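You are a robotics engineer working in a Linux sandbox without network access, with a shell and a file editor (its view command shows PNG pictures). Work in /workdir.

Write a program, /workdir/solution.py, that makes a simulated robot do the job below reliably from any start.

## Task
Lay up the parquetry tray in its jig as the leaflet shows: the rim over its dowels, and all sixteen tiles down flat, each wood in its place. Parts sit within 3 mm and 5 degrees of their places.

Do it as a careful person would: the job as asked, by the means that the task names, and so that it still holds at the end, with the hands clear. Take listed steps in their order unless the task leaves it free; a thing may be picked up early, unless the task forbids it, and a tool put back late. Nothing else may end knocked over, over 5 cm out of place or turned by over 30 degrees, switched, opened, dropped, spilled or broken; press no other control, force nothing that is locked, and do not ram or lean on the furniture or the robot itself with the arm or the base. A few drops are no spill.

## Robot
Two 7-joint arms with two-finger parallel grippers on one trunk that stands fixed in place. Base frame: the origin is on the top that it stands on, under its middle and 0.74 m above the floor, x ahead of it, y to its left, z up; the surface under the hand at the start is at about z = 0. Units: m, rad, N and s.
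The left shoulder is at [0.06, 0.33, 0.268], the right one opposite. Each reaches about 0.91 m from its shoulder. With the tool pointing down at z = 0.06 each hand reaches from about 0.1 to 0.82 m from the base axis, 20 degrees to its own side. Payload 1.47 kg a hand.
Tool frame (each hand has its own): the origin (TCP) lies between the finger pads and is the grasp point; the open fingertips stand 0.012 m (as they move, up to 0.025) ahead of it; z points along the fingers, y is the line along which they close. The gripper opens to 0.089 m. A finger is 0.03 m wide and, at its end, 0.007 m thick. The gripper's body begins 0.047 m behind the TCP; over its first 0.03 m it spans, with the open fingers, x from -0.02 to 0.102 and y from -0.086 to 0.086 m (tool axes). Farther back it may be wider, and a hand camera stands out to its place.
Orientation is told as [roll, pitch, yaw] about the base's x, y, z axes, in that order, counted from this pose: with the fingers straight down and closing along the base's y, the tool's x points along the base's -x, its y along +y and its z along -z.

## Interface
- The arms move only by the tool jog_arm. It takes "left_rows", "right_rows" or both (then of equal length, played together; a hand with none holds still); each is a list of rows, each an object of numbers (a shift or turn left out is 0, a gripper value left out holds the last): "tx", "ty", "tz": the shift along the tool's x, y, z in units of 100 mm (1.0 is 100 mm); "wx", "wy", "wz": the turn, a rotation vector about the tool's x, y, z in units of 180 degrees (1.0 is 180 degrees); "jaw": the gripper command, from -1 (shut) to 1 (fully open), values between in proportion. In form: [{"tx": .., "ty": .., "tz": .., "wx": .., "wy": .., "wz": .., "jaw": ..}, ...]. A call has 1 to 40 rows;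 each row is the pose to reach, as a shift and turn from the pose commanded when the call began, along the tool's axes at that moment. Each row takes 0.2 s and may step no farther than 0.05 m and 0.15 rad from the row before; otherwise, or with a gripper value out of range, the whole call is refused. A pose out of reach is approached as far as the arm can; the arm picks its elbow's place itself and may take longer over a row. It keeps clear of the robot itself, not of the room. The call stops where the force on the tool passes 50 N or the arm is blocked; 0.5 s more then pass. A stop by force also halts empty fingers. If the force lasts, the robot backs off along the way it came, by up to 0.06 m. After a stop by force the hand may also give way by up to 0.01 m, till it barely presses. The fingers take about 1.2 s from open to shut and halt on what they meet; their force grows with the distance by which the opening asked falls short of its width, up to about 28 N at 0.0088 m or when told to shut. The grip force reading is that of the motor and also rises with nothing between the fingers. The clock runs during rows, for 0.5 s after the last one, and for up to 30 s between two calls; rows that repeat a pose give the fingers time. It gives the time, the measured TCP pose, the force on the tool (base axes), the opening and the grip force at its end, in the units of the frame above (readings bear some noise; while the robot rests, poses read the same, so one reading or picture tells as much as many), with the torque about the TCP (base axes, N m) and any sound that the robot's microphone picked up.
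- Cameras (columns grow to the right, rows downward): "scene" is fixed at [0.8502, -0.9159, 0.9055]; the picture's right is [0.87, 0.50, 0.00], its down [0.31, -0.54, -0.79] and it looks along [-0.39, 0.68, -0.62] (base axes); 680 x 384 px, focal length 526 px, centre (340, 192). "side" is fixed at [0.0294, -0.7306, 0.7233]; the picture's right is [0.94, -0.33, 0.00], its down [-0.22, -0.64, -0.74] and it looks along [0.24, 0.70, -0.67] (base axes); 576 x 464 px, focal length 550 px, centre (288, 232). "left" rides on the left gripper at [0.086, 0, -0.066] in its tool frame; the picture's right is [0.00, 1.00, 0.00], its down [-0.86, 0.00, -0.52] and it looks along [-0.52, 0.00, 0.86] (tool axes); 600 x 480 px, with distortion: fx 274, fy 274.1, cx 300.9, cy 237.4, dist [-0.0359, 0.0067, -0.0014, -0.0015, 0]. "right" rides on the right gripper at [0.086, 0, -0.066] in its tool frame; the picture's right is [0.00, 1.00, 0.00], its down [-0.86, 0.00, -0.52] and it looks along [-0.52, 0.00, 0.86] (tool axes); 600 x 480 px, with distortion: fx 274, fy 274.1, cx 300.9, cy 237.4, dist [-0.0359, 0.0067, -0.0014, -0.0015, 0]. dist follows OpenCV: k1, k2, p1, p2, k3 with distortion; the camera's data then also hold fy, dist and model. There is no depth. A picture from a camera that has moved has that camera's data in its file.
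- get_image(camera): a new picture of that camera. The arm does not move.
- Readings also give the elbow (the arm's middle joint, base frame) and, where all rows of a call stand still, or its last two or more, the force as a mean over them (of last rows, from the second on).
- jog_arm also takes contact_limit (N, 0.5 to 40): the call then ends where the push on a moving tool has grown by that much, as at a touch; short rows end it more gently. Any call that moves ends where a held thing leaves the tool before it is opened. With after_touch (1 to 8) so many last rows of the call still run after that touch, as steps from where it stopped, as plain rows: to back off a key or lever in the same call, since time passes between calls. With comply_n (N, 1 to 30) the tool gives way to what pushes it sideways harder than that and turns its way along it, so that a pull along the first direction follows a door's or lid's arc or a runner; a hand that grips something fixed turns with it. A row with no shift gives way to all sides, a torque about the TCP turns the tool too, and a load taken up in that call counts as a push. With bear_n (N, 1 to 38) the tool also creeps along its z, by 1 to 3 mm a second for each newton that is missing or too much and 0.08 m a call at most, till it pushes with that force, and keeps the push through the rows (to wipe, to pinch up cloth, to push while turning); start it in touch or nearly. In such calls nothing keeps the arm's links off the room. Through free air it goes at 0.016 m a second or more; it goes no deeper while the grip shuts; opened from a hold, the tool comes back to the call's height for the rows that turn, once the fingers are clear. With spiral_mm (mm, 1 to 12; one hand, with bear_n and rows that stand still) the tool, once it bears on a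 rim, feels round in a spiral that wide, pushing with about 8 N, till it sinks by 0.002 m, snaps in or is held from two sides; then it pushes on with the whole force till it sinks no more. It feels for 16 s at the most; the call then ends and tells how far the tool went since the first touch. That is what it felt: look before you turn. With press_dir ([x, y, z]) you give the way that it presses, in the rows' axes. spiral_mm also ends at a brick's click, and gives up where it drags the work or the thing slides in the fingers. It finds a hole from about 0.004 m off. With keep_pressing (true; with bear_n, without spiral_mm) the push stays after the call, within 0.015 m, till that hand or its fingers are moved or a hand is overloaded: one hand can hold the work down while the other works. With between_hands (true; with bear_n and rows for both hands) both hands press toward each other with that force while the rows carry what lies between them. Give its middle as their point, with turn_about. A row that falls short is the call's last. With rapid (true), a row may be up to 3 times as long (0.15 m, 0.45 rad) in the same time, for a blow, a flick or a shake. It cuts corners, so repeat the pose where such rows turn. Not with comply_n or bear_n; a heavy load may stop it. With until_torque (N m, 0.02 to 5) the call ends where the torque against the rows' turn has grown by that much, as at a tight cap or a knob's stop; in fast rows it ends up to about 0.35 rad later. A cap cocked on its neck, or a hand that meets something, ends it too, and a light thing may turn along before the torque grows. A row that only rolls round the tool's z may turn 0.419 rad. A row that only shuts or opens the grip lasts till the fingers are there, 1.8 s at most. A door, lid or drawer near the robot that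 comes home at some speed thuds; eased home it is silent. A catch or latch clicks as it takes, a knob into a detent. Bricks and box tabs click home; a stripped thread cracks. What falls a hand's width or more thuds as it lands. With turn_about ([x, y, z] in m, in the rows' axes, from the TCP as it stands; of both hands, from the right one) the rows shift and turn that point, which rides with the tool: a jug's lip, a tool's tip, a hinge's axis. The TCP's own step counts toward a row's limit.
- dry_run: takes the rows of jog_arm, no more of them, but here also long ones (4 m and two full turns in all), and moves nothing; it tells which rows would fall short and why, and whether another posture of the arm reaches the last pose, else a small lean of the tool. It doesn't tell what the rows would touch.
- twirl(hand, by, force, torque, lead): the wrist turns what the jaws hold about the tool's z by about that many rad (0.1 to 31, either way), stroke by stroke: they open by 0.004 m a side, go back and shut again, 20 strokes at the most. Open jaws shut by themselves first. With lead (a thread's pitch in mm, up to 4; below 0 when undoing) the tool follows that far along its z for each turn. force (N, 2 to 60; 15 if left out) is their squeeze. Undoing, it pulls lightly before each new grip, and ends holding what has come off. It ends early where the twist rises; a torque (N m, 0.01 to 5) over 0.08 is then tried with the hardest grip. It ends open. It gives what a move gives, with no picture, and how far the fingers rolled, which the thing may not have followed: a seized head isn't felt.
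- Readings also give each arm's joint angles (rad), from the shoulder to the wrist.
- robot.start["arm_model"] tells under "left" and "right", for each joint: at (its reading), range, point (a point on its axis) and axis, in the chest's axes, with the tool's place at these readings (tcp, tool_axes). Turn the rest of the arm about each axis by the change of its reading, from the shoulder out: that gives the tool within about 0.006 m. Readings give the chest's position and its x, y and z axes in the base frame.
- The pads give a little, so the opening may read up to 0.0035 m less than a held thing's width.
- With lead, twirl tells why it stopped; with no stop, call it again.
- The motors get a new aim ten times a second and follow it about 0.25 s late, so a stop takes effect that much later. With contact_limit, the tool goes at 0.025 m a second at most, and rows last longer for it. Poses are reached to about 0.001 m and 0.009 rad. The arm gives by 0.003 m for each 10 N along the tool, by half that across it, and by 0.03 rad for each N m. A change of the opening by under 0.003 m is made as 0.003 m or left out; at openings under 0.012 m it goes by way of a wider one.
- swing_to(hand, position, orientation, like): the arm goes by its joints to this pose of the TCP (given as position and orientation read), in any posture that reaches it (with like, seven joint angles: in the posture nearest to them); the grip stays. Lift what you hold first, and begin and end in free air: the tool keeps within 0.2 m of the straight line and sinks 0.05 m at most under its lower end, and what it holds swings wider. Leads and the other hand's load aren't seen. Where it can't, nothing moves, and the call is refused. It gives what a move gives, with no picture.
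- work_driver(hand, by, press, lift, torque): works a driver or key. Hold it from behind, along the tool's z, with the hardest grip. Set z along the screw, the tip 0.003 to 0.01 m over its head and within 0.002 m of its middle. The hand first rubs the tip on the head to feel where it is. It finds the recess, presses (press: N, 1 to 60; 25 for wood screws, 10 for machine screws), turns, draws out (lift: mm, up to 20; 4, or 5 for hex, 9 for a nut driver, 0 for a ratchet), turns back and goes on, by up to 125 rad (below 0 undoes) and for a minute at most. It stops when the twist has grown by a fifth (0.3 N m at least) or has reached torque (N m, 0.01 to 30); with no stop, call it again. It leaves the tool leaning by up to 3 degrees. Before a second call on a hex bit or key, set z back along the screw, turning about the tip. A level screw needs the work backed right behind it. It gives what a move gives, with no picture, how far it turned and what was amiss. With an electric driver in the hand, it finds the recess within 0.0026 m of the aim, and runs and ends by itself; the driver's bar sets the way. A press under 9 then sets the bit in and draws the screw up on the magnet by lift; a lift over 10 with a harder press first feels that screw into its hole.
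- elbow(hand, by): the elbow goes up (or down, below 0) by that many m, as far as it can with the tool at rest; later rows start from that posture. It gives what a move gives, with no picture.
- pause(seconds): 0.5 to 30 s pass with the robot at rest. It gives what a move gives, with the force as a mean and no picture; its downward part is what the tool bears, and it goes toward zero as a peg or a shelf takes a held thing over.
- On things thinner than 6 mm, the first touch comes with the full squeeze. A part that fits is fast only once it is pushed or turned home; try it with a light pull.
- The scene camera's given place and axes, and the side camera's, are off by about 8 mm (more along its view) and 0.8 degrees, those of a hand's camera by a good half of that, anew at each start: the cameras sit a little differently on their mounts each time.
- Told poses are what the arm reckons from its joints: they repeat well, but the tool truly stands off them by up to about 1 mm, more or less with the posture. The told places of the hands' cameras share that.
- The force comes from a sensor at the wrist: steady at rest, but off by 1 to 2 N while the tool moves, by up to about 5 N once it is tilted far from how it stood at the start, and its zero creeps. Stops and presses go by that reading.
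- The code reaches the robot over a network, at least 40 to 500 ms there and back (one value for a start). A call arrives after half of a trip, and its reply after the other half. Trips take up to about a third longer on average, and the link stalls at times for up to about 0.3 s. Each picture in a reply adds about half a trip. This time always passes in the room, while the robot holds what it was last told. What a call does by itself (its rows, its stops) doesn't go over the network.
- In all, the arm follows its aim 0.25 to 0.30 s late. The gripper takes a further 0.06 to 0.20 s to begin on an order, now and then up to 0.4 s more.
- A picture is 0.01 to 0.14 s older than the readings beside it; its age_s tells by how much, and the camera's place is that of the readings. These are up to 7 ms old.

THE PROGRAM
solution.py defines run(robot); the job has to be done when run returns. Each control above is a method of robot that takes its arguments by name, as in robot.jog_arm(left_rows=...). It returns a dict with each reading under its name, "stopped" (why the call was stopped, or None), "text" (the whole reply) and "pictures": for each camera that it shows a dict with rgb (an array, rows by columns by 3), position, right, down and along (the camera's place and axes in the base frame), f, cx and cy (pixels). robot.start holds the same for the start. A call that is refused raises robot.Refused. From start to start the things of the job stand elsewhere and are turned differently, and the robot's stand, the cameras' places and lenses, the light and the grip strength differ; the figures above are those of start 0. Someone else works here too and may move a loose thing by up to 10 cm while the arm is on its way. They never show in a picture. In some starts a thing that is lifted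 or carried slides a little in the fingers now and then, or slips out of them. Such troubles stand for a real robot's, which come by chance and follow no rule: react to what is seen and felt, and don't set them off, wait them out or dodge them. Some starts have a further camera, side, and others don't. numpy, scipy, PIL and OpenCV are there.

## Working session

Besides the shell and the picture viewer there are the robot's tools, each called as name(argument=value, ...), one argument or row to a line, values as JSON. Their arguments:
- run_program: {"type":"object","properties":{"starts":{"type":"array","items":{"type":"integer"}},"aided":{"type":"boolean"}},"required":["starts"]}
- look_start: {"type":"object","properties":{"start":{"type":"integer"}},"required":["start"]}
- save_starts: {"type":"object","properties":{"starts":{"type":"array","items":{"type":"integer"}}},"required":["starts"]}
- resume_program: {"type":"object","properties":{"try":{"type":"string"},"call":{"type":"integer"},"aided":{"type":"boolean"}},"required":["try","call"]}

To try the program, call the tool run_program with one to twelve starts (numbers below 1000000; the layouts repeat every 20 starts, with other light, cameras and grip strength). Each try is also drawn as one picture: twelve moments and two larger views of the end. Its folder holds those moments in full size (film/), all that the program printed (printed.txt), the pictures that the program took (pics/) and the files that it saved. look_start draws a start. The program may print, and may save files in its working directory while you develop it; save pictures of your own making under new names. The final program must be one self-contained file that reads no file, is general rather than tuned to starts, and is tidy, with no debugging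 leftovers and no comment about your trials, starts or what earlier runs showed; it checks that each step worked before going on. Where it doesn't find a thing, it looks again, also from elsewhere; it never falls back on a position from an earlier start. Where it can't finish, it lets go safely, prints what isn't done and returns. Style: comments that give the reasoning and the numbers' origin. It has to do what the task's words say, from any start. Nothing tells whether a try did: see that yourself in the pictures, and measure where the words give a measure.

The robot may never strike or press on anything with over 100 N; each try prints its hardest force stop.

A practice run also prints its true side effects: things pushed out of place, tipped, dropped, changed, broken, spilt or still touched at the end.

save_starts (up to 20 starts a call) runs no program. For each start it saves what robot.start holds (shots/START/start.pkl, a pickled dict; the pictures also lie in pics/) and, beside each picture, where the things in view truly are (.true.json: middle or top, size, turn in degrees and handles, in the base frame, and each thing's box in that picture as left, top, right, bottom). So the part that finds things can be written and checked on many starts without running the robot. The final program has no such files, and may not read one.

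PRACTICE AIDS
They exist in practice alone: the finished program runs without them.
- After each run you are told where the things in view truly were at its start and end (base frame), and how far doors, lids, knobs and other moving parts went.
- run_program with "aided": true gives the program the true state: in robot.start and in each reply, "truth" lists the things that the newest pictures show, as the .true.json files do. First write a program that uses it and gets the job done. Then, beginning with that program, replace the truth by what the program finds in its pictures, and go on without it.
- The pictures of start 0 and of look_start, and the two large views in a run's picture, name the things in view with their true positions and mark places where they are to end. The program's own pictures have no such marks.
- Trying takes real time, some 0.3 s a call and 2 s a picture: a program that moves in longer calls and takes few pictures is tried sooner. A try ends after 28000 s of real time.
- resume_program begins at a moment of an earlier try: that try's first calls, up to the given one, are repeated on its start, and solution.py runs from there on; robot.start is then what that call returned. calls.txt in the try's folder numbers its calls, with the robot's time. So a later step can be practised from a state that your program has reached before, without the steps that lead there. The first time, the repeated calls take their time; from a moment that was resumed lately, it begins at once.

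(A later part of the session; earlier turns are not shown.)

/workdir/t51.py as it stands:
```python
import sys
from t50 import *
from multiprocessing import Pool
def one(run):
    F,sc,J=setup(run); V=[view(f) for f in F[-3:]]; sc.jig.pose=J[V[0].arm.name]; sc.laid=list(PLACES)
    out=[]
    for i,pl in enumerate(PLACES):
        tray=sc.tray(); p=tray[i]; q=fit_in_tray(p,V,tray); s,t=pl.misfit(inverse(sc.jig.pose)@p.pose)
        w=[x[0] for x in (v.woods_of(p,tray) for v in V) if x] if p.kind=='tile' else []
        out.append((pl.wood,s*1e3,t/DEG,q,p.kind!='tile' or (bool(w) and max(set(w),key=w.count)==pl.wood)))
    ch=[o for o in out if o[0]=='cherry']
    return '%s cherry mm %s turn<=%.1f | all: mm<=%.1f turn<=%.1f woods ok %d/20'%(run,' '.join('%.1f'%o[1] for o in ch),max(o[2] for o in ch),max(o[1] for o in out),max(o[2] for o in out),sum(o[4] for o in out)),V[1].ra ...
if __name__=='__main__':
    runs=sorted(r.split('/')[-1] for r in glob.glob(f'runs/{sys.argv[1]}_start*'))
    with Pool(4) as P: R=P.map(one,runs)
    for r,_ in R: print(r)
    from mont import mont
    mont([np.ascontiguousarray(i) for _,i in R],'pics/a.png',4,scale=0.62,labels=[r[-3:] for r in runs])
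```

run_program(
  starts=[700,703,705,707,709,710,712,714,715,716,718,719],
  aided=false,
)

```text
start 700: the program ran to its end; ended at 949 s after 522 calls; force stops 0; side effects: none; picture: runs/035_start700/film.png
truly, at the start (base frame, m): rim rail middle [0.475, 0.18, 0.013], turned -82.0 degrees; rim end middle [0.337, -0.381, 0.013], turned -88.0 degrees; rim rail middle [0.486, -0.01, 0.013], turned -90.0 degrees; rim end middle [0.384, 0.589, 0.013], turned 61.0 degrees; maple tile middle [0.465, 0.342, 0.007], turned -121.0 degrees; maple tile middle [0.386, -0.142, 0.007], turned -61.0 degrees; maple tile middle [0.386, 0.434, 0.007], turned -120.0 degrees; maple tile middle [0.125, -0.135, 0.007], turned -45.0 degrees; maple tile middle [0.307, 0.342, 0.007], turned -120.0 degrees; maple tile middle [0.386, -0.234, 0.007], turned -57.0 degrees; walnut tile middle [0.149, 0.252, 0.007], turned -104.0 degrees; walnut tile middle [0.465, 0.434, 0.007], turned -119.0 degrees; walnut tile middle [0.202, 0.429, 0.007], turned -139.0 degrees; walnut tile middle [0.31, -0.262, 0.007], turned -93.0 degrees; walnut tile middle [0.557, -0.205, 0.007], turned -62.0 degrees; walnut tile middle [0.386, 0.342, 0.007], turned -119.0 degrees
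truly, at the end (base frame, m): rim rail middle [0.406, 0.101, 0.032], turned 90.0 degrees; rim end middle [0.31, -0.02, 0.032], turned -90.0 degrees; rim rail middle [0.214, 0.1, 0.032], turned -90.0 degrees; rim end middle [0.31, 0.221, 0.032], turned 90.0 degrees; maple tile middle [0.332, 0.114, 0.026], turned 60.0 degrees; maple tile middle [0.245, 0.163, 0.026], turned -120.0 degrees; maple tile middle [0.245, 0.113, 0.026], turned -120.0 degrees; maple tile middle [0.288, 0.038, 0.026], turned 60.0 degrees; maple tile middle [0.375, 0.038, 0.026], turned 61.0 degrees; maple tile middle [0.288, 0.188, 0.026], turned 60.0 degrees; walnut tile middle [0.332, 0.038, 0.026], turned -59.0 degrees; walnut tile middle [0.288, 0.114, 0.026], turned 120.0 degrees; walnut tile middle [0.245, 0.038, 0.026], turned 120.0 degrees; walnut tile middle [0.374, 0.163, 0.026], turned 120.0 degrees; walnut tile middle [0.331, 0.188, 0.026], turned -60.0 degrees; walnut tile middle [0.375, 0.114, 0.026], turned 120.0 degrees
Trying again: the fingers did not close on it

start 703: the program ran to its end; ended at 933 s after 580 calls; force stops 0; side effects: none; picture: runs/035_start703/film.png
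truly, at the start (base frame, m): rim rail middle [0.491, -0.015, 0.013], turned -85.0 degrees; rim end middle [0.31, -0.594, 0.013], turned -99.0 degrees; rim rail middle [0.486, -0.21, 0.013], turned -90.0 degrees; rim end middle [0.347, 0.401, 0.013], turned 109.0 degrees; maple tile middle [0.48, 0.137, 0.007], turned -99.0 degrees; maple tile middle [0.386, -0.342, 0.007], turned -61.0 degrees; maple tile middle [0.386, 0.234, 0.007], turned -120.0 degrees; maple tile middle [0.163, -0.327, 0.007], turned -87.0 degrees; maple tile middle [0.313, 0.127, 0.007], turned -109.0 degrees; maple tile middle [0.385, -0.439, 0.007], turned -62.0 degrees; walnut tile middle [0.121, 0.124, 0.007], turned -94.0 degrees; walnut tile middle [0.508, 0.246, 0.007], turned -117.0 degrees; walnut tile middle [0.16, 0.247, 0.007], turned -106.0 degrees; walnut tile middle [0.312, -0.464, 0.007], turned -73.0 degrees; walnut tile middle [0.54, -0.41, 0.007], turned -80.0 degrees; walnut tile middle [0.386, 0.142, 0.007], turned -119.0 degrees
truly, at the end (base frame, m): rim rail middle [0.214, -0.1, 0.032], turned -90.0 degrees; rim end middle [0.31, -0.22, 0.032], turned -90.0 degrees; rim rail middle [0.405, -0.099, 0.032], turned 90.0 degrees; rim end middle [0.31, 0.02, 0.032], turned 90.0 degrees; maple tile middle [0.331, -0.086, 0.026], turned -120.0 degrees; maple tile middle [0.245, -0.087, 0.026], turned 60.0 degrees; maple tile middle [0.375, -0.162, 0.026], turned -120.0 degrees; maple tile middle [0.288, -0.162, 0.026], turned 60.0 degrees; maple tile middle [0.245, -0.037, 0.026], turned -120.0 degrees; maple tile middle [0.288, -0.012, 0.026], turned 60.0 degrees; walnut tile middle [0.245, -0.162, 0.026], turned 120.0 degrees; walnut tile middle [0.374, -0.086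, 0.026], turned -60.0 degrees; walnut tile middle [0.331, -0.161, 0.026], turned -60.0 degrees; walnut tile middle [0.374, -0.037, 0.026], turned -60.0 degrees; walnut tile middle [0.288, -0.086, 0.026], turned -60.0 degrees; walnut tile middle [0.331, -0.012, 0.026], turned -60.0 degrees
Trying again: it slipped out of the fingers
Trying again: it does not slide
Trying again: it does not slide

start 705: the program ran to its end; ended at 911 s after 513 calls; force stops 0; side effects: none; picture: runs/035_start705/film.png
truly, at the start (base frame, m): rim rail middle [0.484, -0.001, 0.013], turned -96.0 degrees; rim end middle [0.321, -0.573, 0.013], turned -107.0 degrees; rim rail middle [0.479, -0.198, 0.013], turned -76.0 degrees; rim end middle [0.338, 0.358, 0.013], turned 93.0 degrees; maple tile middle [0.465, 0.142, 0.007], turned -121.0 degrees; maple tile middle [0.386, -0.342, 0.007], turned -61.0 degrees; maple tile middle [0.386, 0.234, 0.007], turned -120.0 degrees; maple tile middle [0.179, -0.336, 0.007], turned -47.0 degrees; maple tile middle [0.312, 0.117, 0.007], turned -106.0 degrees; maple tile middle [0.386, -0.434, 0.007], turned -57.0 degrees; walnut tile middle [0.137, 0.083, 0.007], turned -126.0 degrees; walnut tile middle [0.465, 0.234, 0.007], turned -119.0 degrees; walnut tile middle [0.16, 0.246, 0.007], turned -116.0 degrees; walnut tile middle [0.307, -0.434, 0.007], turned -62.0 degrees; walnut tile middle [0.576, -0.383, 0.007], turned -44.0 degrees; walnut tile middle [0.386, 0.142, 0.007], turned -119.0 degrees
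truly, at the end (base frame, m): rim rail middle [0.214, -0.099, 0.032], turned -90.0 degrees; rim end middle [0.31, -0.22, 0.032], turned -90.0 degrees; rim rail middle [0.405, -0.1, 0.032], turned 90.0 degrees; rim end middle [0.31, 0.021, 0.032], turned 90.0 degrees; maple tile middle [0.332, -0.086, 0.026], turned -120.0 degrees; maple tile middle [0.245, -0.087, 0.026], turned 60.0 degrees; maple tile middle [0.375, -0.162, 0.026], turned -119.0 degrees; maple tile middle [0.288, -0.162, 0.026], turned 60.0 degrees; maple tile middle [0.245, -0.037, 0.026], turned -120.0 degrees; maple tile middle [0.288, -0.012, 0.026], turned 60.0 degrees; walnut tile middle [0.331, -0.012, 0.026], turned -60.0 degrees; walnut tile middle [0.245, -0.162, 0.026], turned 120.0 degrees; walnut tile middle [0.332, -0.162, 0.026], turned -59.0 degrees; walnut tile middle [0.375, -0.086, 0.026], turned -60.0 degrees; walnut tile middle [0.374, -0.037, 0.026], turned -60.0 degrees; walnut tile middle [0.288, -0.086, 0.026], turned -60.0 degrees
Trying again: the hand met something on its way down
Trying again: it hangs askew in the fingers

start 707: the program ran to its end; ended at 761 s after 515 calls; force stops 0; side effects: none; picture: runs/035_start707/film.png
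truly, at the start (base frame, m): rim rail middle [0.465, 0.08, 0.013], turned -93.0 degrees; rim end middle [0.381, -0.459, 0.013], turned -90.0 degrees; rim rail middle [0.486, -0.11, 0.013], turned -90.0 degrees; rim end middle [0.335, 0.466, 0.013], turned 84.0 degrees; maple tile middle [0.465, 0.242, 0.007], turned -121.0 degrees; maple tile middle [0.386, -0.242, 0.007], turned -61.0 degrees; maple tile middle [0.379, 0.339, 0.007], turned -102.0 degrees; maple tile middle [0.124, -0.215, 0.007], turned -54.0 degrees; maple tile middle [0.307, 0.242, 0.007], turned -120.0 degrees; maple tile middle [0.386, -0.334, 0.007], turned -57.0 degrees; walnut tile middle [0.158, 0.219, 0.007], turned -126.0 degrees; walnut tile middle [0.551, 0.266, 0.007], turned -112.0 degrees; walnut tile middle [0.2, 0.336, 0.007], turned -113.0 degrees; walnut tile middle [0.307, -0.334, 0.007], turned -62.0 degrees; walnut tile middle [0.46, -0.35, 0.007], turned -95.0 degrees; walnut tile middle [0.386, 0.242, 0.007], turned -119.0 degrees
truly, at the end (base frame, m): rim rail middle [0.406, 0.001, 0.032], turned 90.0 degrees; rim end middle [0.31, -0.12, 0.032], turned -90.0 degrees; rim rail middle [0.214, 0.001, 0.032], turned -90.0 degrees; rim end middle [0.31, 0.121, 0.032], turned 90.0 degrees; maple tile middle [0.332, 0.014, 0.026], turned -120.0 degrees; maple tile middle [0.245, 0.063, 0.026], turned -120.0 degrees; maple tile middle [0.375, -0.062, 0.026], turned -120.0 degrees; maple tile middle [0.288, -0.062, 0.026], turned -120.0 degrees; maple tile middle [0.245, 0.013, 0.026], turned -120.0 degrees; maple tile middle [0.289, 0.088, 0.026], turned 60.0 degrees; walnut tile middle [0.332, -0.061, 0.026], turned -61.0 degrees; walnut tile middle [0.288, 0.014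, 0.026], turned 120.0 degrees; walnut tile middle [0.245, -0.062, 0.026], turned 120.0 degrees; walnut tile middle [0.375, 0.063, 0.026], turned -60.0 degrees; walnut tile middle [0.332, 0.088, 0.026], turned -60.0 degrees; walnut tile middle [0.375, 0.014, 0.026], turned -60.0 degrees
Trying again: the hand met something on its way down

start 709: the program ran to its end; ended at 986 s after 530 calls; force stops 0; side effects: none; picture: runs/035_start709/film.png
truly, at the start (base frame, m): rim rail middle [0.459, 0.107, 0.013], turned -90.0 degrees; rim end middle [0.22, -0.493, 0.013], turned -83.0 degrees; rim rail middle [0.529, -0.117, 0.013], turned -92.0 degrees; rim end middle [0.422, 0.475, 0.013], turned 94.0 degrees; maple tile middle [0.465, 0.242, 0.007], turned -121.0 degrees; maple tile middle [0.386, -0.242, 0.007], turned -61.0 degrees; maple tile middle [0.386, 0.334, 0.007], turned -120.0 degrees; maple tile middle [0.179, -0.249, 0.007], turned -25.0 degrees; maple tile middle [0.316, 0.216, 0.007], turned -102.0 degrees; maple tile middle [0.387, -0.346, 0.007], turned -61.0 degrees; walnut tile middle [0.118, 0.131, 0.007], turned -121.0 degrees; walnut tile middle [0.512, 0.358, 0.007], turned -100.0 degrees; walnut tile middle [0.165, 0.278, 0.007], turned -104.0 degrees; walnut tile middle [0.307, -0.334, 0.007], turned -62.0 degrees; walnut tile middle [0.466, -0.365, 0.007], turned -77.0 degrees; walnut tile middle [0.386, 0.242, 0.007], turned -119.0 degrees
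truly, at the end (base frame, m): rim rail middle [0.214, 0.001, 0.032], turned -90.0 degrees; rim end middle [0.31, -0.12, 0.032], turned -90.0 degrees; rim rail middle [0.406, 0.001, 0.032], turned 90.0 degrees; rim end middle [0.31, 0.121, 0.032], turned 90.0 degrees; maple tile middle [0.245, 0.013, 0.026], turned -120.0 degrees; maple tile middle [0.245, 0.063, 0.026], turned -120.0 degrees; maple tile middle [0.332, 0.014, 0.026], turned -120.0 degrees; maple tile middle [0.288, -0.062, 0.026], turned 60.0 degrees; maple tile middle [0.375, -0.061, 0.026], turned -119.0 degrees; maple tile middle [0.289, 0.088, 0.026], turned 60.0 degrees; walnut tile middle [0.245, -0.062, 0.026], turned 120.0 degrees; walnut tile middle [0.288, 0.014, 0.026], turned 120.0 degrees; walnut tile middle [0.331, -0.062, 0.026], turned -60.0 degrees; walnut tile middle [0.374, 0.063, 0.026], turned -60.0 degrees; walnut tile middle [0.331, 0.088, 0.026], turned -60.0 degrees; walnut tile middle [0.375, 0.014, 0.026], turned -60.0 degrees

start 710: the program ran to its end; ended at 960 s after 599 calls; force stops 0; side effects: none; picture: runs/035_start710/film.png
truly, at the start (base frame, m): rim rail middle [0.468, 0.078, 0.013], turned -105.0 degrees; rim end middle [0.424, -0.472, 0.013], turned -86.0 degrees; rim rail middle [0.481, -0.108, 0.013], turned -94.0 degrees; rim end middle [0.313, 0.493, 0.013], turned 103.0 degrees; maple tile middle [0.465, 0.242, 0.007], turned -121.0 degrees; maple tile middle [0.386, -0.242, 0.007], turned -61.0 degrees; maple tile middle [0.398, 0.361, 0.007], turned -95.0 degrees; maple tile middle [0.12, -0.122, 0.007], turned -42.0 degrees; maple tile middle [0.307, 0.242, 0.007], turned -120.0 degrees; maple tile middle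 [0.386, -0.334, 0.007], turned -57.0 degrees; walnut tile middle [0.156, 0.15, 0.007], turned -98.0 degrees; walnut tile middle [0.483, 0.361, 0.007], turned -128.0 degrees; walnut tile middle [0.2, 0.275, 0.007], turned -80.0 degrees; walnut tile middle [0.307, -0.334, 0.007], turned -62.0 degrees; walnut tile middle [0.512, -0.338, 0.007], turned -53.0 degrees; walnut tile middle [0.386, 0.242, 0.007], turned -119.0 degrees
truly, at the end (base frame, m): rim rail middle [0.406, 0.0, 0.032], turned 90.0 degrees; rim end middle [0.31, -0.12, 0.032], turned -90.0 degrees; rim rail middle [0.214, 0.001, 0.032], turned -90.0 degrees; rim end middle [0.31, 0.121, 0.032], turned 90.0 degrees; maple tile middle [0.375, -0.062, 0.026], turned -120.0 degrees; maple tile middle [0.245, 0.063, 0.026], turned -120.0 degrees; maple tile middle [0.332, 0.014, 0.026], turned 60.0 degrees; maple tile middle [0.288, -0.062, 0.026], turned 60.0 degrees; maple tile middle [0.245, 0.013, 0.026], turned -120.0 degrees; maple tile middle [0.288, 0.088, 0.026], turned 60.0 degrees; walnut tile middle [0.331, -0.061, 0.026], turned -60.0 degrees; walnut tile middle [0.289, 0.014, 0.026], turned 120.0 degrees; walnut tile middle [0.245, -0.062, 0.026], turned -60.0 degrees; walnut tile middle [0.374, 0.063, 0.026], turned -60.0 degrees; walnut tile middle [0.331, 0.088, 0.026], turned 120.0 degrees; walnut tile middle [0.375, 0.014, 0.026], turned -60.0 degrees
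Trying again: it slipped out of the fingers
Trying again: it slipped out of the fingers
Trying again: it slipped out of the fingers
Trying again: it slipped out of the fingers

start 712: the program ran to its end; ended at 857 s after 531 calls; force stops 0; side effects: none; picture: runs/035_start712/film.png
truly, at the start (base frame, m): rim rail middle [0.484, 0.204, 0.013], turned -94.0 degrees; rim end middle [0.299, -0.406, 0.013], turned -65.0 degrees; rim rail middle [0.505, -0.01, 0.013], turned -92.0 degrees; rim end middle [0.248, 0.577, 0.013], turned 70.0 degrees; maple tile middle [0.465, 0.342, 0.007], turned -121.0 degrees; maple tile middle [0.386, -0.142, 0.007], turned -61.0 degrees; maple tile middle [0.386, 0.434, 0.007], turned -120.0 degrees; maple tile middle [0.17, -0.126, 0.007], turned -71.0 degrees; maple tile middle [0.307, 0.342, 0.007], turned -120.0 degrees; maple tile middle [0.386, -0.234, 0.007], turned -57.0 degrees; walnut tile middle [0.224, 0.313, 0.007], turned -100.0 degrees; walnut tile middle [0.554, 0.408, 0.007], turned -98.0 degrees; walnut tile middle [0.195, 0.422, 0.007], turned -125.0 degrees; walnut tile middle [0.307, -0.234, 0.007], turned -62.0 degrees; walnut tile middle [0.5, -0.251, 0.007], turned -39.0 degrees; walnut tile middle [0.386, 0.342, 0.007], turned -119.0 degrees
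truly, at the end (base frame, m): rim rail middle [0.405, 0.1, 0.032], turned 90.0 degrees; rim end middle [0.31, -0.02, 0.032], turned -90.0 degrees; rim rail middle [0.214, 0.1, 0.032], turned -90.0 degrees; rim end middle [0.31, 0.22, 0.032], turned 90.0 degrees; maple tile middle [0.332, 0.114, 0.026], turned -120.0 degrees; maple tile middle [0.245, 0.163, 0.026], turned -120.0 degrees; maple tile middle [0.375, 0.038, 0.026], turned 60.0 degrees; maple tile middle [0.245, 0.113, 0.026], turned -120.0 degrees; maple tile middle [0.288, 0.037, 0.026], turned -120.0 degrees; maple tile middle [0.288, 0.188, 0.026], turned 60.0 degrees; walnut tile middle [0.332, 0.038, 0.026], turned 120.0 degrees; walnut tile middle [0.288, 0.114, 0.026], turned 120.0 degrees; walnut tile middle [0.245, 0.039, 0.026], turned 120.0 degrees; walnut tile middle [0.374, 0.163, 0.026], turned 120.0 degrees; walnut tile middle [0.331, 0.188, 0.026], turned 120.0 degrees; walnut tile middle [0.375, 0.114, 0.026], turned 120.0 degrees
Trying again: it slipped out of the fingers

start 714: the program ran to its end; ended at 871 s after 538 calls; force stops 0; side effects: none; picture: runs/035_start714/film.png
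truly, at the start (base frame, m): rim rail middle [0.414, 0.332, 0.013], turned -92.0 degrees; rim end middle [0.341, -0.246, 0.013], turned -122.0 degrees; rim rail middle [0.424, 0.146, 0.013], turned -104.0 degrees; rim end middle [0.21, 0.749, 0.013], turned 101.0 degrees; maple tile middle [0.415, 0.492, 0.007], turned -121.0 degrees; maple tile middle [0.336, 0.008, 0.007], turned -61.0 degrees; maple tile middle [0.336, 0.584, 0.007], turned -120.0 degrees; maple tile middle [0.117, 0.034, 0.007], turned -22.0 degrees; maple tile middle [0.257, 0.484, 0.007], turned -117.0 degrees; maple tile middle [0.336, -0.084, 0.007], turned -57.0 degrees; walnut tile middle [0.102, 0.464, 0.007], turned -132.0 degrees; walnut tile middle [0.434, 0.626, 0.007], turned -88.0 degrees; walnut tile middle [0.143, 0.615, 0.007], turned -109.0 degrees; walnut tile middle [0.257, -0.084, 0.007], turned -62.0 degrees; walnut tile middle [0.415, -0.084, 0.007], turned -62.0 degrees; walnut tile middle [0.336, 0.492, 0.007], turned -119.0 degrees
truly, at the end (base frame, m): rim rail middle [0.356, 0.25, 0.032], turned 90.0 degrees; rim end middle [0.26, 0.13, 0.032], turned -90.0 degrees; rim rail middle [0.164, 0.251, 0.032], turned -90.0 degrees; rim end middle [0.26, 0.371, 0.032], turned 90.0 degrees; maple tile middle [0.238, 0.338, 0.026], turned -120.0 degrees; maple tile middle [0.195, 0.263, 0.026], turned 60.0 degrees; maple tile middle [0.196, 0.313, 0.026], turned -120.0 degrees; maple tile middle [0.239, 0.188, 0.026], turned -120.0 degrees; maple tile middle [0.325, 0.188, 0.026], turned 60.0 degrees; maple tile middle [0.282, 0.264, 0.026], turned 60.0 degrees; walnut tile middle [0.282, 0.189, 0.026], turned 120.0 degrees; walnut tile middle [0.281, 0.338, 0.026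], turned 120.0 degrees; walnut tile middle [0.195, 0.188, 0.026], turned 120.0 degrees; walnut tile middle [0.325, 0.313, 0.026], turned -60.0 degrees; walnut tile middle [0.325, 0.263, 0.026], turned -60.0 degrees; walnut tile middle [0.239, 0.264, 0.026], turned 120.0 degrees
Trying again: the fingers did not close on it
Trying again: the left arm fell short

start 715: the program ran to its end; ended at 935 s after 565 calls; force stops 0; side effects: none; picture: runs/035_start715/film.png
truly, at the start (base frame, m): rim rail middle [0.496, 0.079, 0.013], turned -94.0 degrees; rim end middle [0.392, -0.491, 0.013], turned -90.0 degrees; rim rail middle [0.475, -0.109, 0.013], turned -90.0 degrees; rim end middle [0.456, 0.485, 0.013], turned 67.0 degrees; maple tile middle [0.471, 0.227, 0.007], turned -137.0 degrees; maple tile middle [0.392, -0.214, 0.007], turned -74.0 degrees; maple tile middle [0.39, 0.333, 0.007], turned -104.0 degrees; maple tile middle [0.126, -0.209, 0.007], turned -87.0 degrees; maple tile middle [0.304, 0.218, 0.007], turned -113.0 degrees; maple tile middle [0.386, -0.334, 0.007], turned -57.0 degrees; walnut tile middle [0.142, 0.211, 0.007], turned -120.0 degrees; walnut tile middle [0.599, 0.301, 0.007], turned -101.0 degrees; walnut tile middle [0.183, 0.338, 0.007], turned -149.0 degrees; walnut tile middle [0.307, -0.334, 0.007], turned -62.0 degrees; walnut tile middle [0.511, -0.344, 0.007], turned -35.0 degrees; walnut tile middle [0.386, 0.242, 0.007], turned -119.0 degrees
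truly, at the end (base frame, m): rim rail middle [0.405, 0.0, 0.032], turned 90.0 degrees; rim end middle [0.31, -0.12, 0.032], turned -90.0 degrees; rim rail middle [0.214, 0.0, 0.032], turned -90.0 degrees; rim end middle [0.31, 0.12, 0.032], turned 90.0 degrees; maple tile middle [0.374, -0.062, 0.026], turned 60.0 degrees; maple tile middle [0.245, 0.063, 0.026], turned -120.0 degrees; maple tile middle [0.331, 0.014, 0.026], turned -120.0 degrees; maple tile middle [0.288, -0.062, 0.026], turned -120.0 degrees; maple tile middle [0.245, 0.013, 0.026], turned -120.0 degrees; maple tile middle [0.288, 0.088, 0.026], turned 60.0 degrees; walnut tile middle [0.245, -0.062, 0.026], turned -60.0 degrees; walnut tile middle [0.374, 0.013, 0.026], turned 120.0 degrees; walnut tile middle [0.331, -0.062, 0.026], turned 120.0 degrees; walnut tile middle [0.374, 0.063, 0.026], turned -60.0 degrees; walnut tile middle [0.331, 0.088, 0.026], turned 120.0 degrees; walnut tile middle [0.288, 0.014, 0.026], turned 120.0 degrees
Trying again: it no longer lies where it was seen
Trying again: it no longer lies where it was seen
Trying again: the hand met something on its way down
Trying again: the tile does not lie flat

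start 716: the program ran to its end; ended at 803 s after 546 calls; force stops 0; side effects: none; picture: runs/035_start716/film.png
truly, at the start (base frame, m): rim rail middle [0.461, 0.083, 0.013], turned -84.0 degrees; rim end middle [0.263, -0.479, 0.013], turned -101.0 degrees; rim rail middle [0.482, -0.109, 0.013], turned -86.0 degrees; rim end middle [0.424, 0.466, 0.013], turned 98.0 degrees; maple tile middle [0.465, 0.242, 0.007], turned -121.0 degrees; maple tile middle [0.386, -0.242, 0.007], turned -61.0 degrees; maple tile middle [0.386, 0.334, 0.007], turned -120.0 degrees; maple tile middle [0.106, -0.188, 0.007], turned -53.0 degrees; maple tile middle [0.307, 0.242, 0.007], turned -120.0 degrees; maple tile middle [0.386, -0.334, 0.007], turned -57.0 degrees; walnut tile middle [0.095, 0.161, 0.007], turned -118.0 degrees; walnut tile middle [0.529, 0.34, 0.007], turned -102.0 degrees; walnut tile middle [0.231, 0.253, 0.007], turned -111.0 degrees; walnut tile middle [0.307, -0.334, 0.007], turned -62.0 degrees; walnut tile middle [0.487, -0.334, 0.007], turned -97.0 degrees; walnut tile middle [0.386, 0.242, 0.007], turned -119.0 degrees
truly, at the end (base frame, m): rim rail middle [0.214, 0.0, 0.032], turned -90.0 degrees; rim end middle [0.31, -0.12, 0.032], turned -90.0 degrees; rim rail middle [0.405, 0.0, 0.032], turned 90.0 degrees; rim end middle [0.31, 0.12, 0.032], turned 90.0 degrees; maple tile middle [0.331, 0.014, 0.026], turned -120.0 degrees; maple tile middle [0.245, 0.063, 0.026], turned -120.0 degrees; maple tile middle [0.374, -0.062, 0.026], turned 60.0 degrees; maple tile middle [0.288, -0.062, 0.026], turned -120.0 degrees; maple tile middle [0.245, 0.013, 0.026], turned -120.0 degrees; maple tile middle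 [0.288, 0.088, 0.026], turned 60.0 degrees; walnut tile middle [0.332, -0.062, 0.026], turned 121.0 degrees; walnut tile middle [0.288, 0.014, 0.026], turned 120.0 degrees; walnut tile middle [0.245, -0.062, 0.026], turned 120.0 degrees; walnut tile middle [0.374, 0.063, 0.026], turned -60.0 degrees; walnut tile middle [0.331, 0.088, 0.026], turned -60.0 degrees; walnut tile middle [0.374, 0.013, 0.026], turned -60.0 degrees

start 718: the program ran to its end; ended at 970 s after 571 calls; force stops 0; side effects: none; picture: runs/035_start718/film.png
truly, at the start (base frame, m): rim rail middle [0.493, 0.002, 0.013], turned -93.0 degrees; rim end middle [0.339, -0.583, 0.013], turned -79.0 degrees; rim rail middle [0.479, -0.186, 0.013], turned -82.0 degrees; rim end middle [0.308, 0.392, 0.013], turned 93.0 degrees; maple tile middle [0.465, 0.142, 0.007], turned -121.0 degrees; maple tile middle [0.386, -0.342, 0.007], turned -61.0 degrees; maple tile middle [0.386, 0.234, 0.007], turned -120.0 degrees; maple tile middle [0.168, -0.318, 0.007], turned -83.0 degrees; maple tile middle [0.307, 0.142, 0.007], turned -120.0 degrees; maple tile middle [0.386, -0.434, 0.007], turned -57.0 degrees; walnut tile middle [0.181, 0.122, 0.007], turned -127.0 degrees; walnut tile middle [0.483, 0.267, 0.007], turned -94.0 degrees; walnut tile middle [0.161, 0.232, 0.007], turned -140.0 degrees; walnut tile middle [0.307, -0.434, 0.007], turned -62.0 degrees; walnut tile middle [0.511, -0.447, 0.007], turned -96.0 degrees; walnut tile middle [0.386, 0.142, 0.007], turned -119.0 degrees
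truly, at the end (base frame, m): rim rail middle [0.405, -0.1, 0.032], turned 90.0 degrees; rim end middle [0.309, -0.22, 0.032], turned -90.0 degrees; rim rail middle [0.214, -0.1, 0.032], turned -90.0 degrees; rim end middle [0.31, 0.02, 0.032], turned 90.0 degrees; maple tile middle [0.331, -0.086, 0.026], turned -120.0 degrees; maple tile middle [0.245, -0.087, 0.026], turned 60.0 degrees; maple tile middle [0.374, -0.162, 0.026], turned -119.0 degrees; maple tile middle [0.288, -0.162, 0.026], turned 60.0 degrees; maple tile middle [0.288, -0.012, 0.026], turned -120.0 degrees; maple tile middle [0.245, -0.037, 0.026], turned 60.0 degrees; walnut tile middle [0.288, -0.086, 0.026], turned -60.0 degrees; walnut tile middle [0.245, -0.162, 0.026], turned 120.0 degrees; walnut tile middle [0.331, -0.162, 0.026], turned 121.0 degrees; walnut tile middle [0.374, -0.087, 0.026], turned -60.0 degrees; walnut tile middle [0.331, -0.012, 0.026], turned -60.0 degrees; walnut tile middle [0.374, -0.037, 0.026], turned 120.0 degrees
Trying again: it does not slide
Trying again: it slipped out of the fingers
Trying again: it slipped out of the fingers

start 719: the program ran to its end; ended at 897 s after 533 calls; force stops 0; side effects: none; picture: runs/035_start719/film.png
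truly, at the start (base frame, m): rim rail middle [0.503, 0.099, 0.013], turned -85.0 degrees; rim end middle [0.442, -0.473, 0.013], turned -87.0 degrees; rim rail middle [0.488, -0.101, 0.013], turned -88.0 degrees; rim end middle [0.381, 0.482, 0.013], turned 90.0 degrees; maple tile middle [0.465, 0.242, 0.007], turned -121.0 degrees; maple tile middle [0.386, -0.242, 0.007], turned -61.0 degrees; maple tile middle [0.386, 0.334, 0.007], turned -120.0 degrees; maple tile middle [0.189, -0.232, 0.007], turned -48.0 degrees; maple tile middle [0.307, 0.242, 0.007], turned -120.0 degrees; maple tile middle [0.386, -0.334, 0.007], turned -57.0 degrees; walnut tile middle [0.183, 0.228, 0.007], turned -112.0 degrees; walnut tile middle [0.461, 0.352, 0.007], turned -106.0 degrees; walnut tile middle [0.171, 0.353, 0.007], turned -144.0 degrees; walnut tile middle [0.307, -0.334, 0.007], turned -62.0 degrees; walnut tile middle [0.554, -0.295, 0.007], turned -75.0 degrees; walnut tile middle [0.385, 0.218, 0.007], turned -112.0 degrees
truly, at the end (base frame, m): rim rail middle [0.405, 0.0, 0.032], turned 90.0 degrees; rim end middle [0.31, -0.12, 0.032], turned -90.0 degrees; rim rail middle [0.214, 0.0, 0.032], turned -90.0 degrees; rim end middle [0.309, 0.12, 0.032], turned 90.0 degrees; maple tile middle [0.331, 0.014, 0.026], turned -120.0 degrees; maple tile middle [0.245, 0.063, 0.026], turned -120.0 degrees; maple tile middle [0.375, -0.062, 0.026], turned 60.0 degrees; maple tile middle [0.288, -0.063, 0.026], turned -120.0 degrees; maple tile middle [0.245, 0.013, 0.026], turned -120.0 degrees; maple tile middle [0.288, 0.088, 0.026], turned 60.0 degrees; walnut tile middle [0.245, -0.063, 0.026], turned -60.0 degrees; walnut tile middle [0.288, 0.013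, 0.026], turned 120.0 degrees; walnut tile middle [0.332, -0.062, 0.026], turned 120.0 degrees; walnut tile middle [0.374, 0.063, 0.026], turned -60.0 degrees; walnut tile middle [0.331, 0.088, 0.026], turned -60.0 degrees; walnut tile middle [0.374, 0.013, 0.026], turned -60.0 degrees
```

```bash
cd /workdir && OMP_NUM_THREADS=1 python3 t51.py 035; cat runs/035_start*/printed.txt | sort | uniq -c; grep -l "slipped" runs/035_start*/printed.txt | wc -l; cmp solution.py runs/035_start700/solution.py && echo "solution.py is the one that ran"
```

```text
035_start700 cherry mm 0.9 1.4 1.5 1.0 turn<=1.0 | all: mm<=2.4 turn<=1.1 woods ok 20/20
035_start703 cherry mm 0.8 1.6 1.5 1.1 turn<=0.9 | all: mm<=1.6 turn<=1.1 woods ok 20/20
035_start705 cherry mm 1.1 1.3 1.8 1.3 turn<=1.4 | all: mm<=2.1 turn<=1.4 woods ok 20/20
035_start707 cherry mm 0.9 1.9 1.4 1.0 turn<=0.8 | all: mm<=2.6 turn<=1.4 woods ok 20/20
035_start709 cherry mm 1.2 1.4 1.6 1.4 turn<=1.0 | all: mm<=2.5 turn<=1.1 woods ok 20/20
035_start710 cherry mm 1.0 1.6 1.2 1.5 turn<=1.0 | all: mm<=1.9 turn<=1.0 woods ok 20/20
035_start712 cherry mm 0.9 1.4 1.7 0.8 turn<=0.6 | all: mm<=2.3 turn<=1.1 woods ok 20/20
035_start714 cherry mm 0.6 1.7 1.3 1.3 turn<=0.9 | all: mm<=1.7 turn<=1.0 woods ok 20/20
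035_start715 cherry mm 0.7 0.8 1.7 1.4 turn<=1.0 | all: mm<=2.0 turn<=1.3 woods ok 20/20
035_start716 cherry mm 1.0 1.7 1.2 1.1 turn<=1.3 | all: mm<=2.3 turn<=1.3 woods ok 20/20
035_start718 cherry mm 0.8 1.1 1.2 1.6 turn<=1.5 | all: mm<=1.7 turn<=1.5 woods ok 20/20
035_start719 cherry mm 1.0 0.6 1.2 1.3 turn<=0.7 | all: mm<=2.0 turn<=0.8 woods ok 20/20
      3 Trying again: it does not slide
      1 Trying again: it hangs askew in the fingers
      2 Trying again: it no longer lies where it was seen
      8 Trying again: it slipped out of the fingers
      2 Trying again: the fingers did not close on it
      3 Trying again: the hand met something on its way down
      1 Trying again: the left arm fell short
      1 Trying again: the tile does not lie flat
4
solution.py is the one that ran
```

View /workdir/pics/a.png

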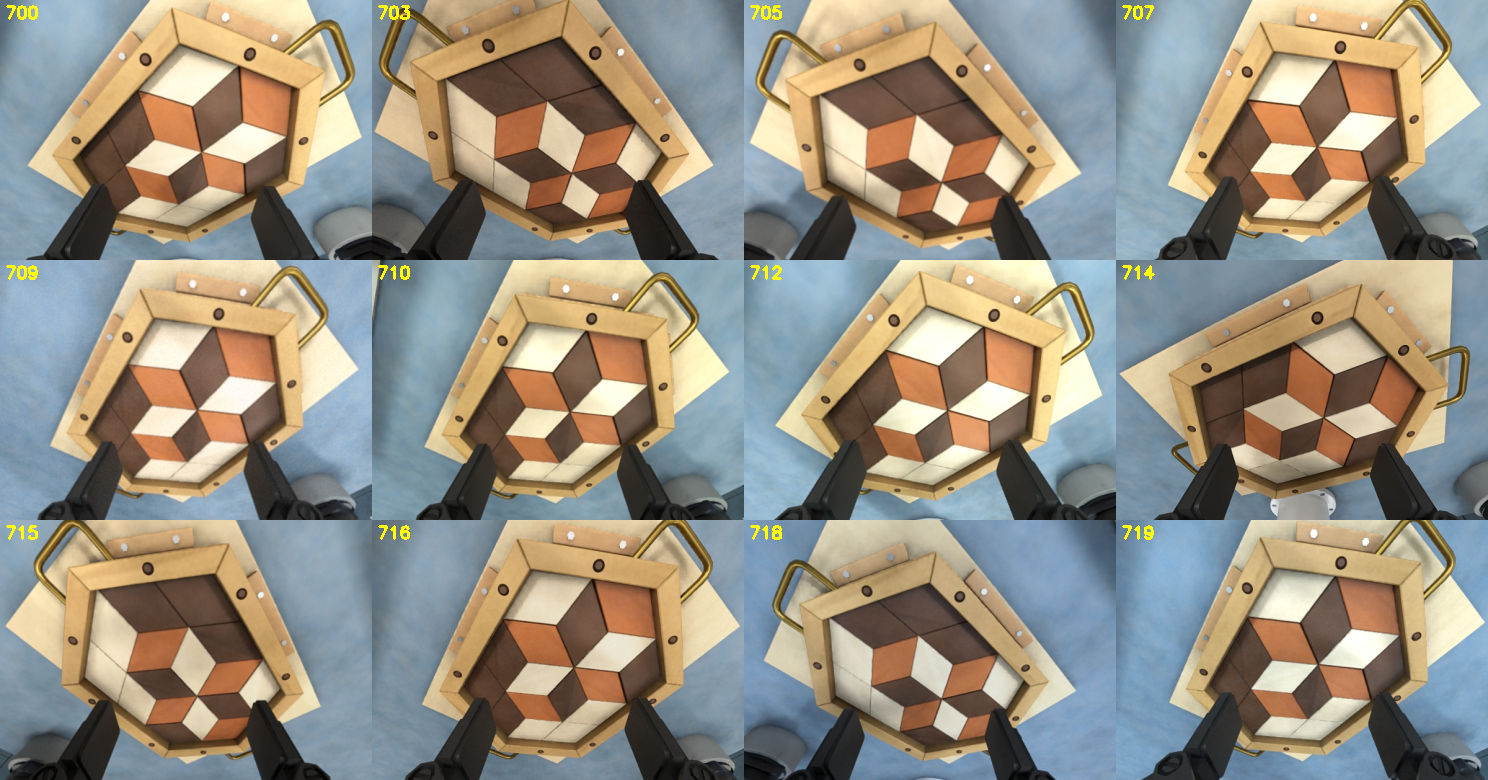

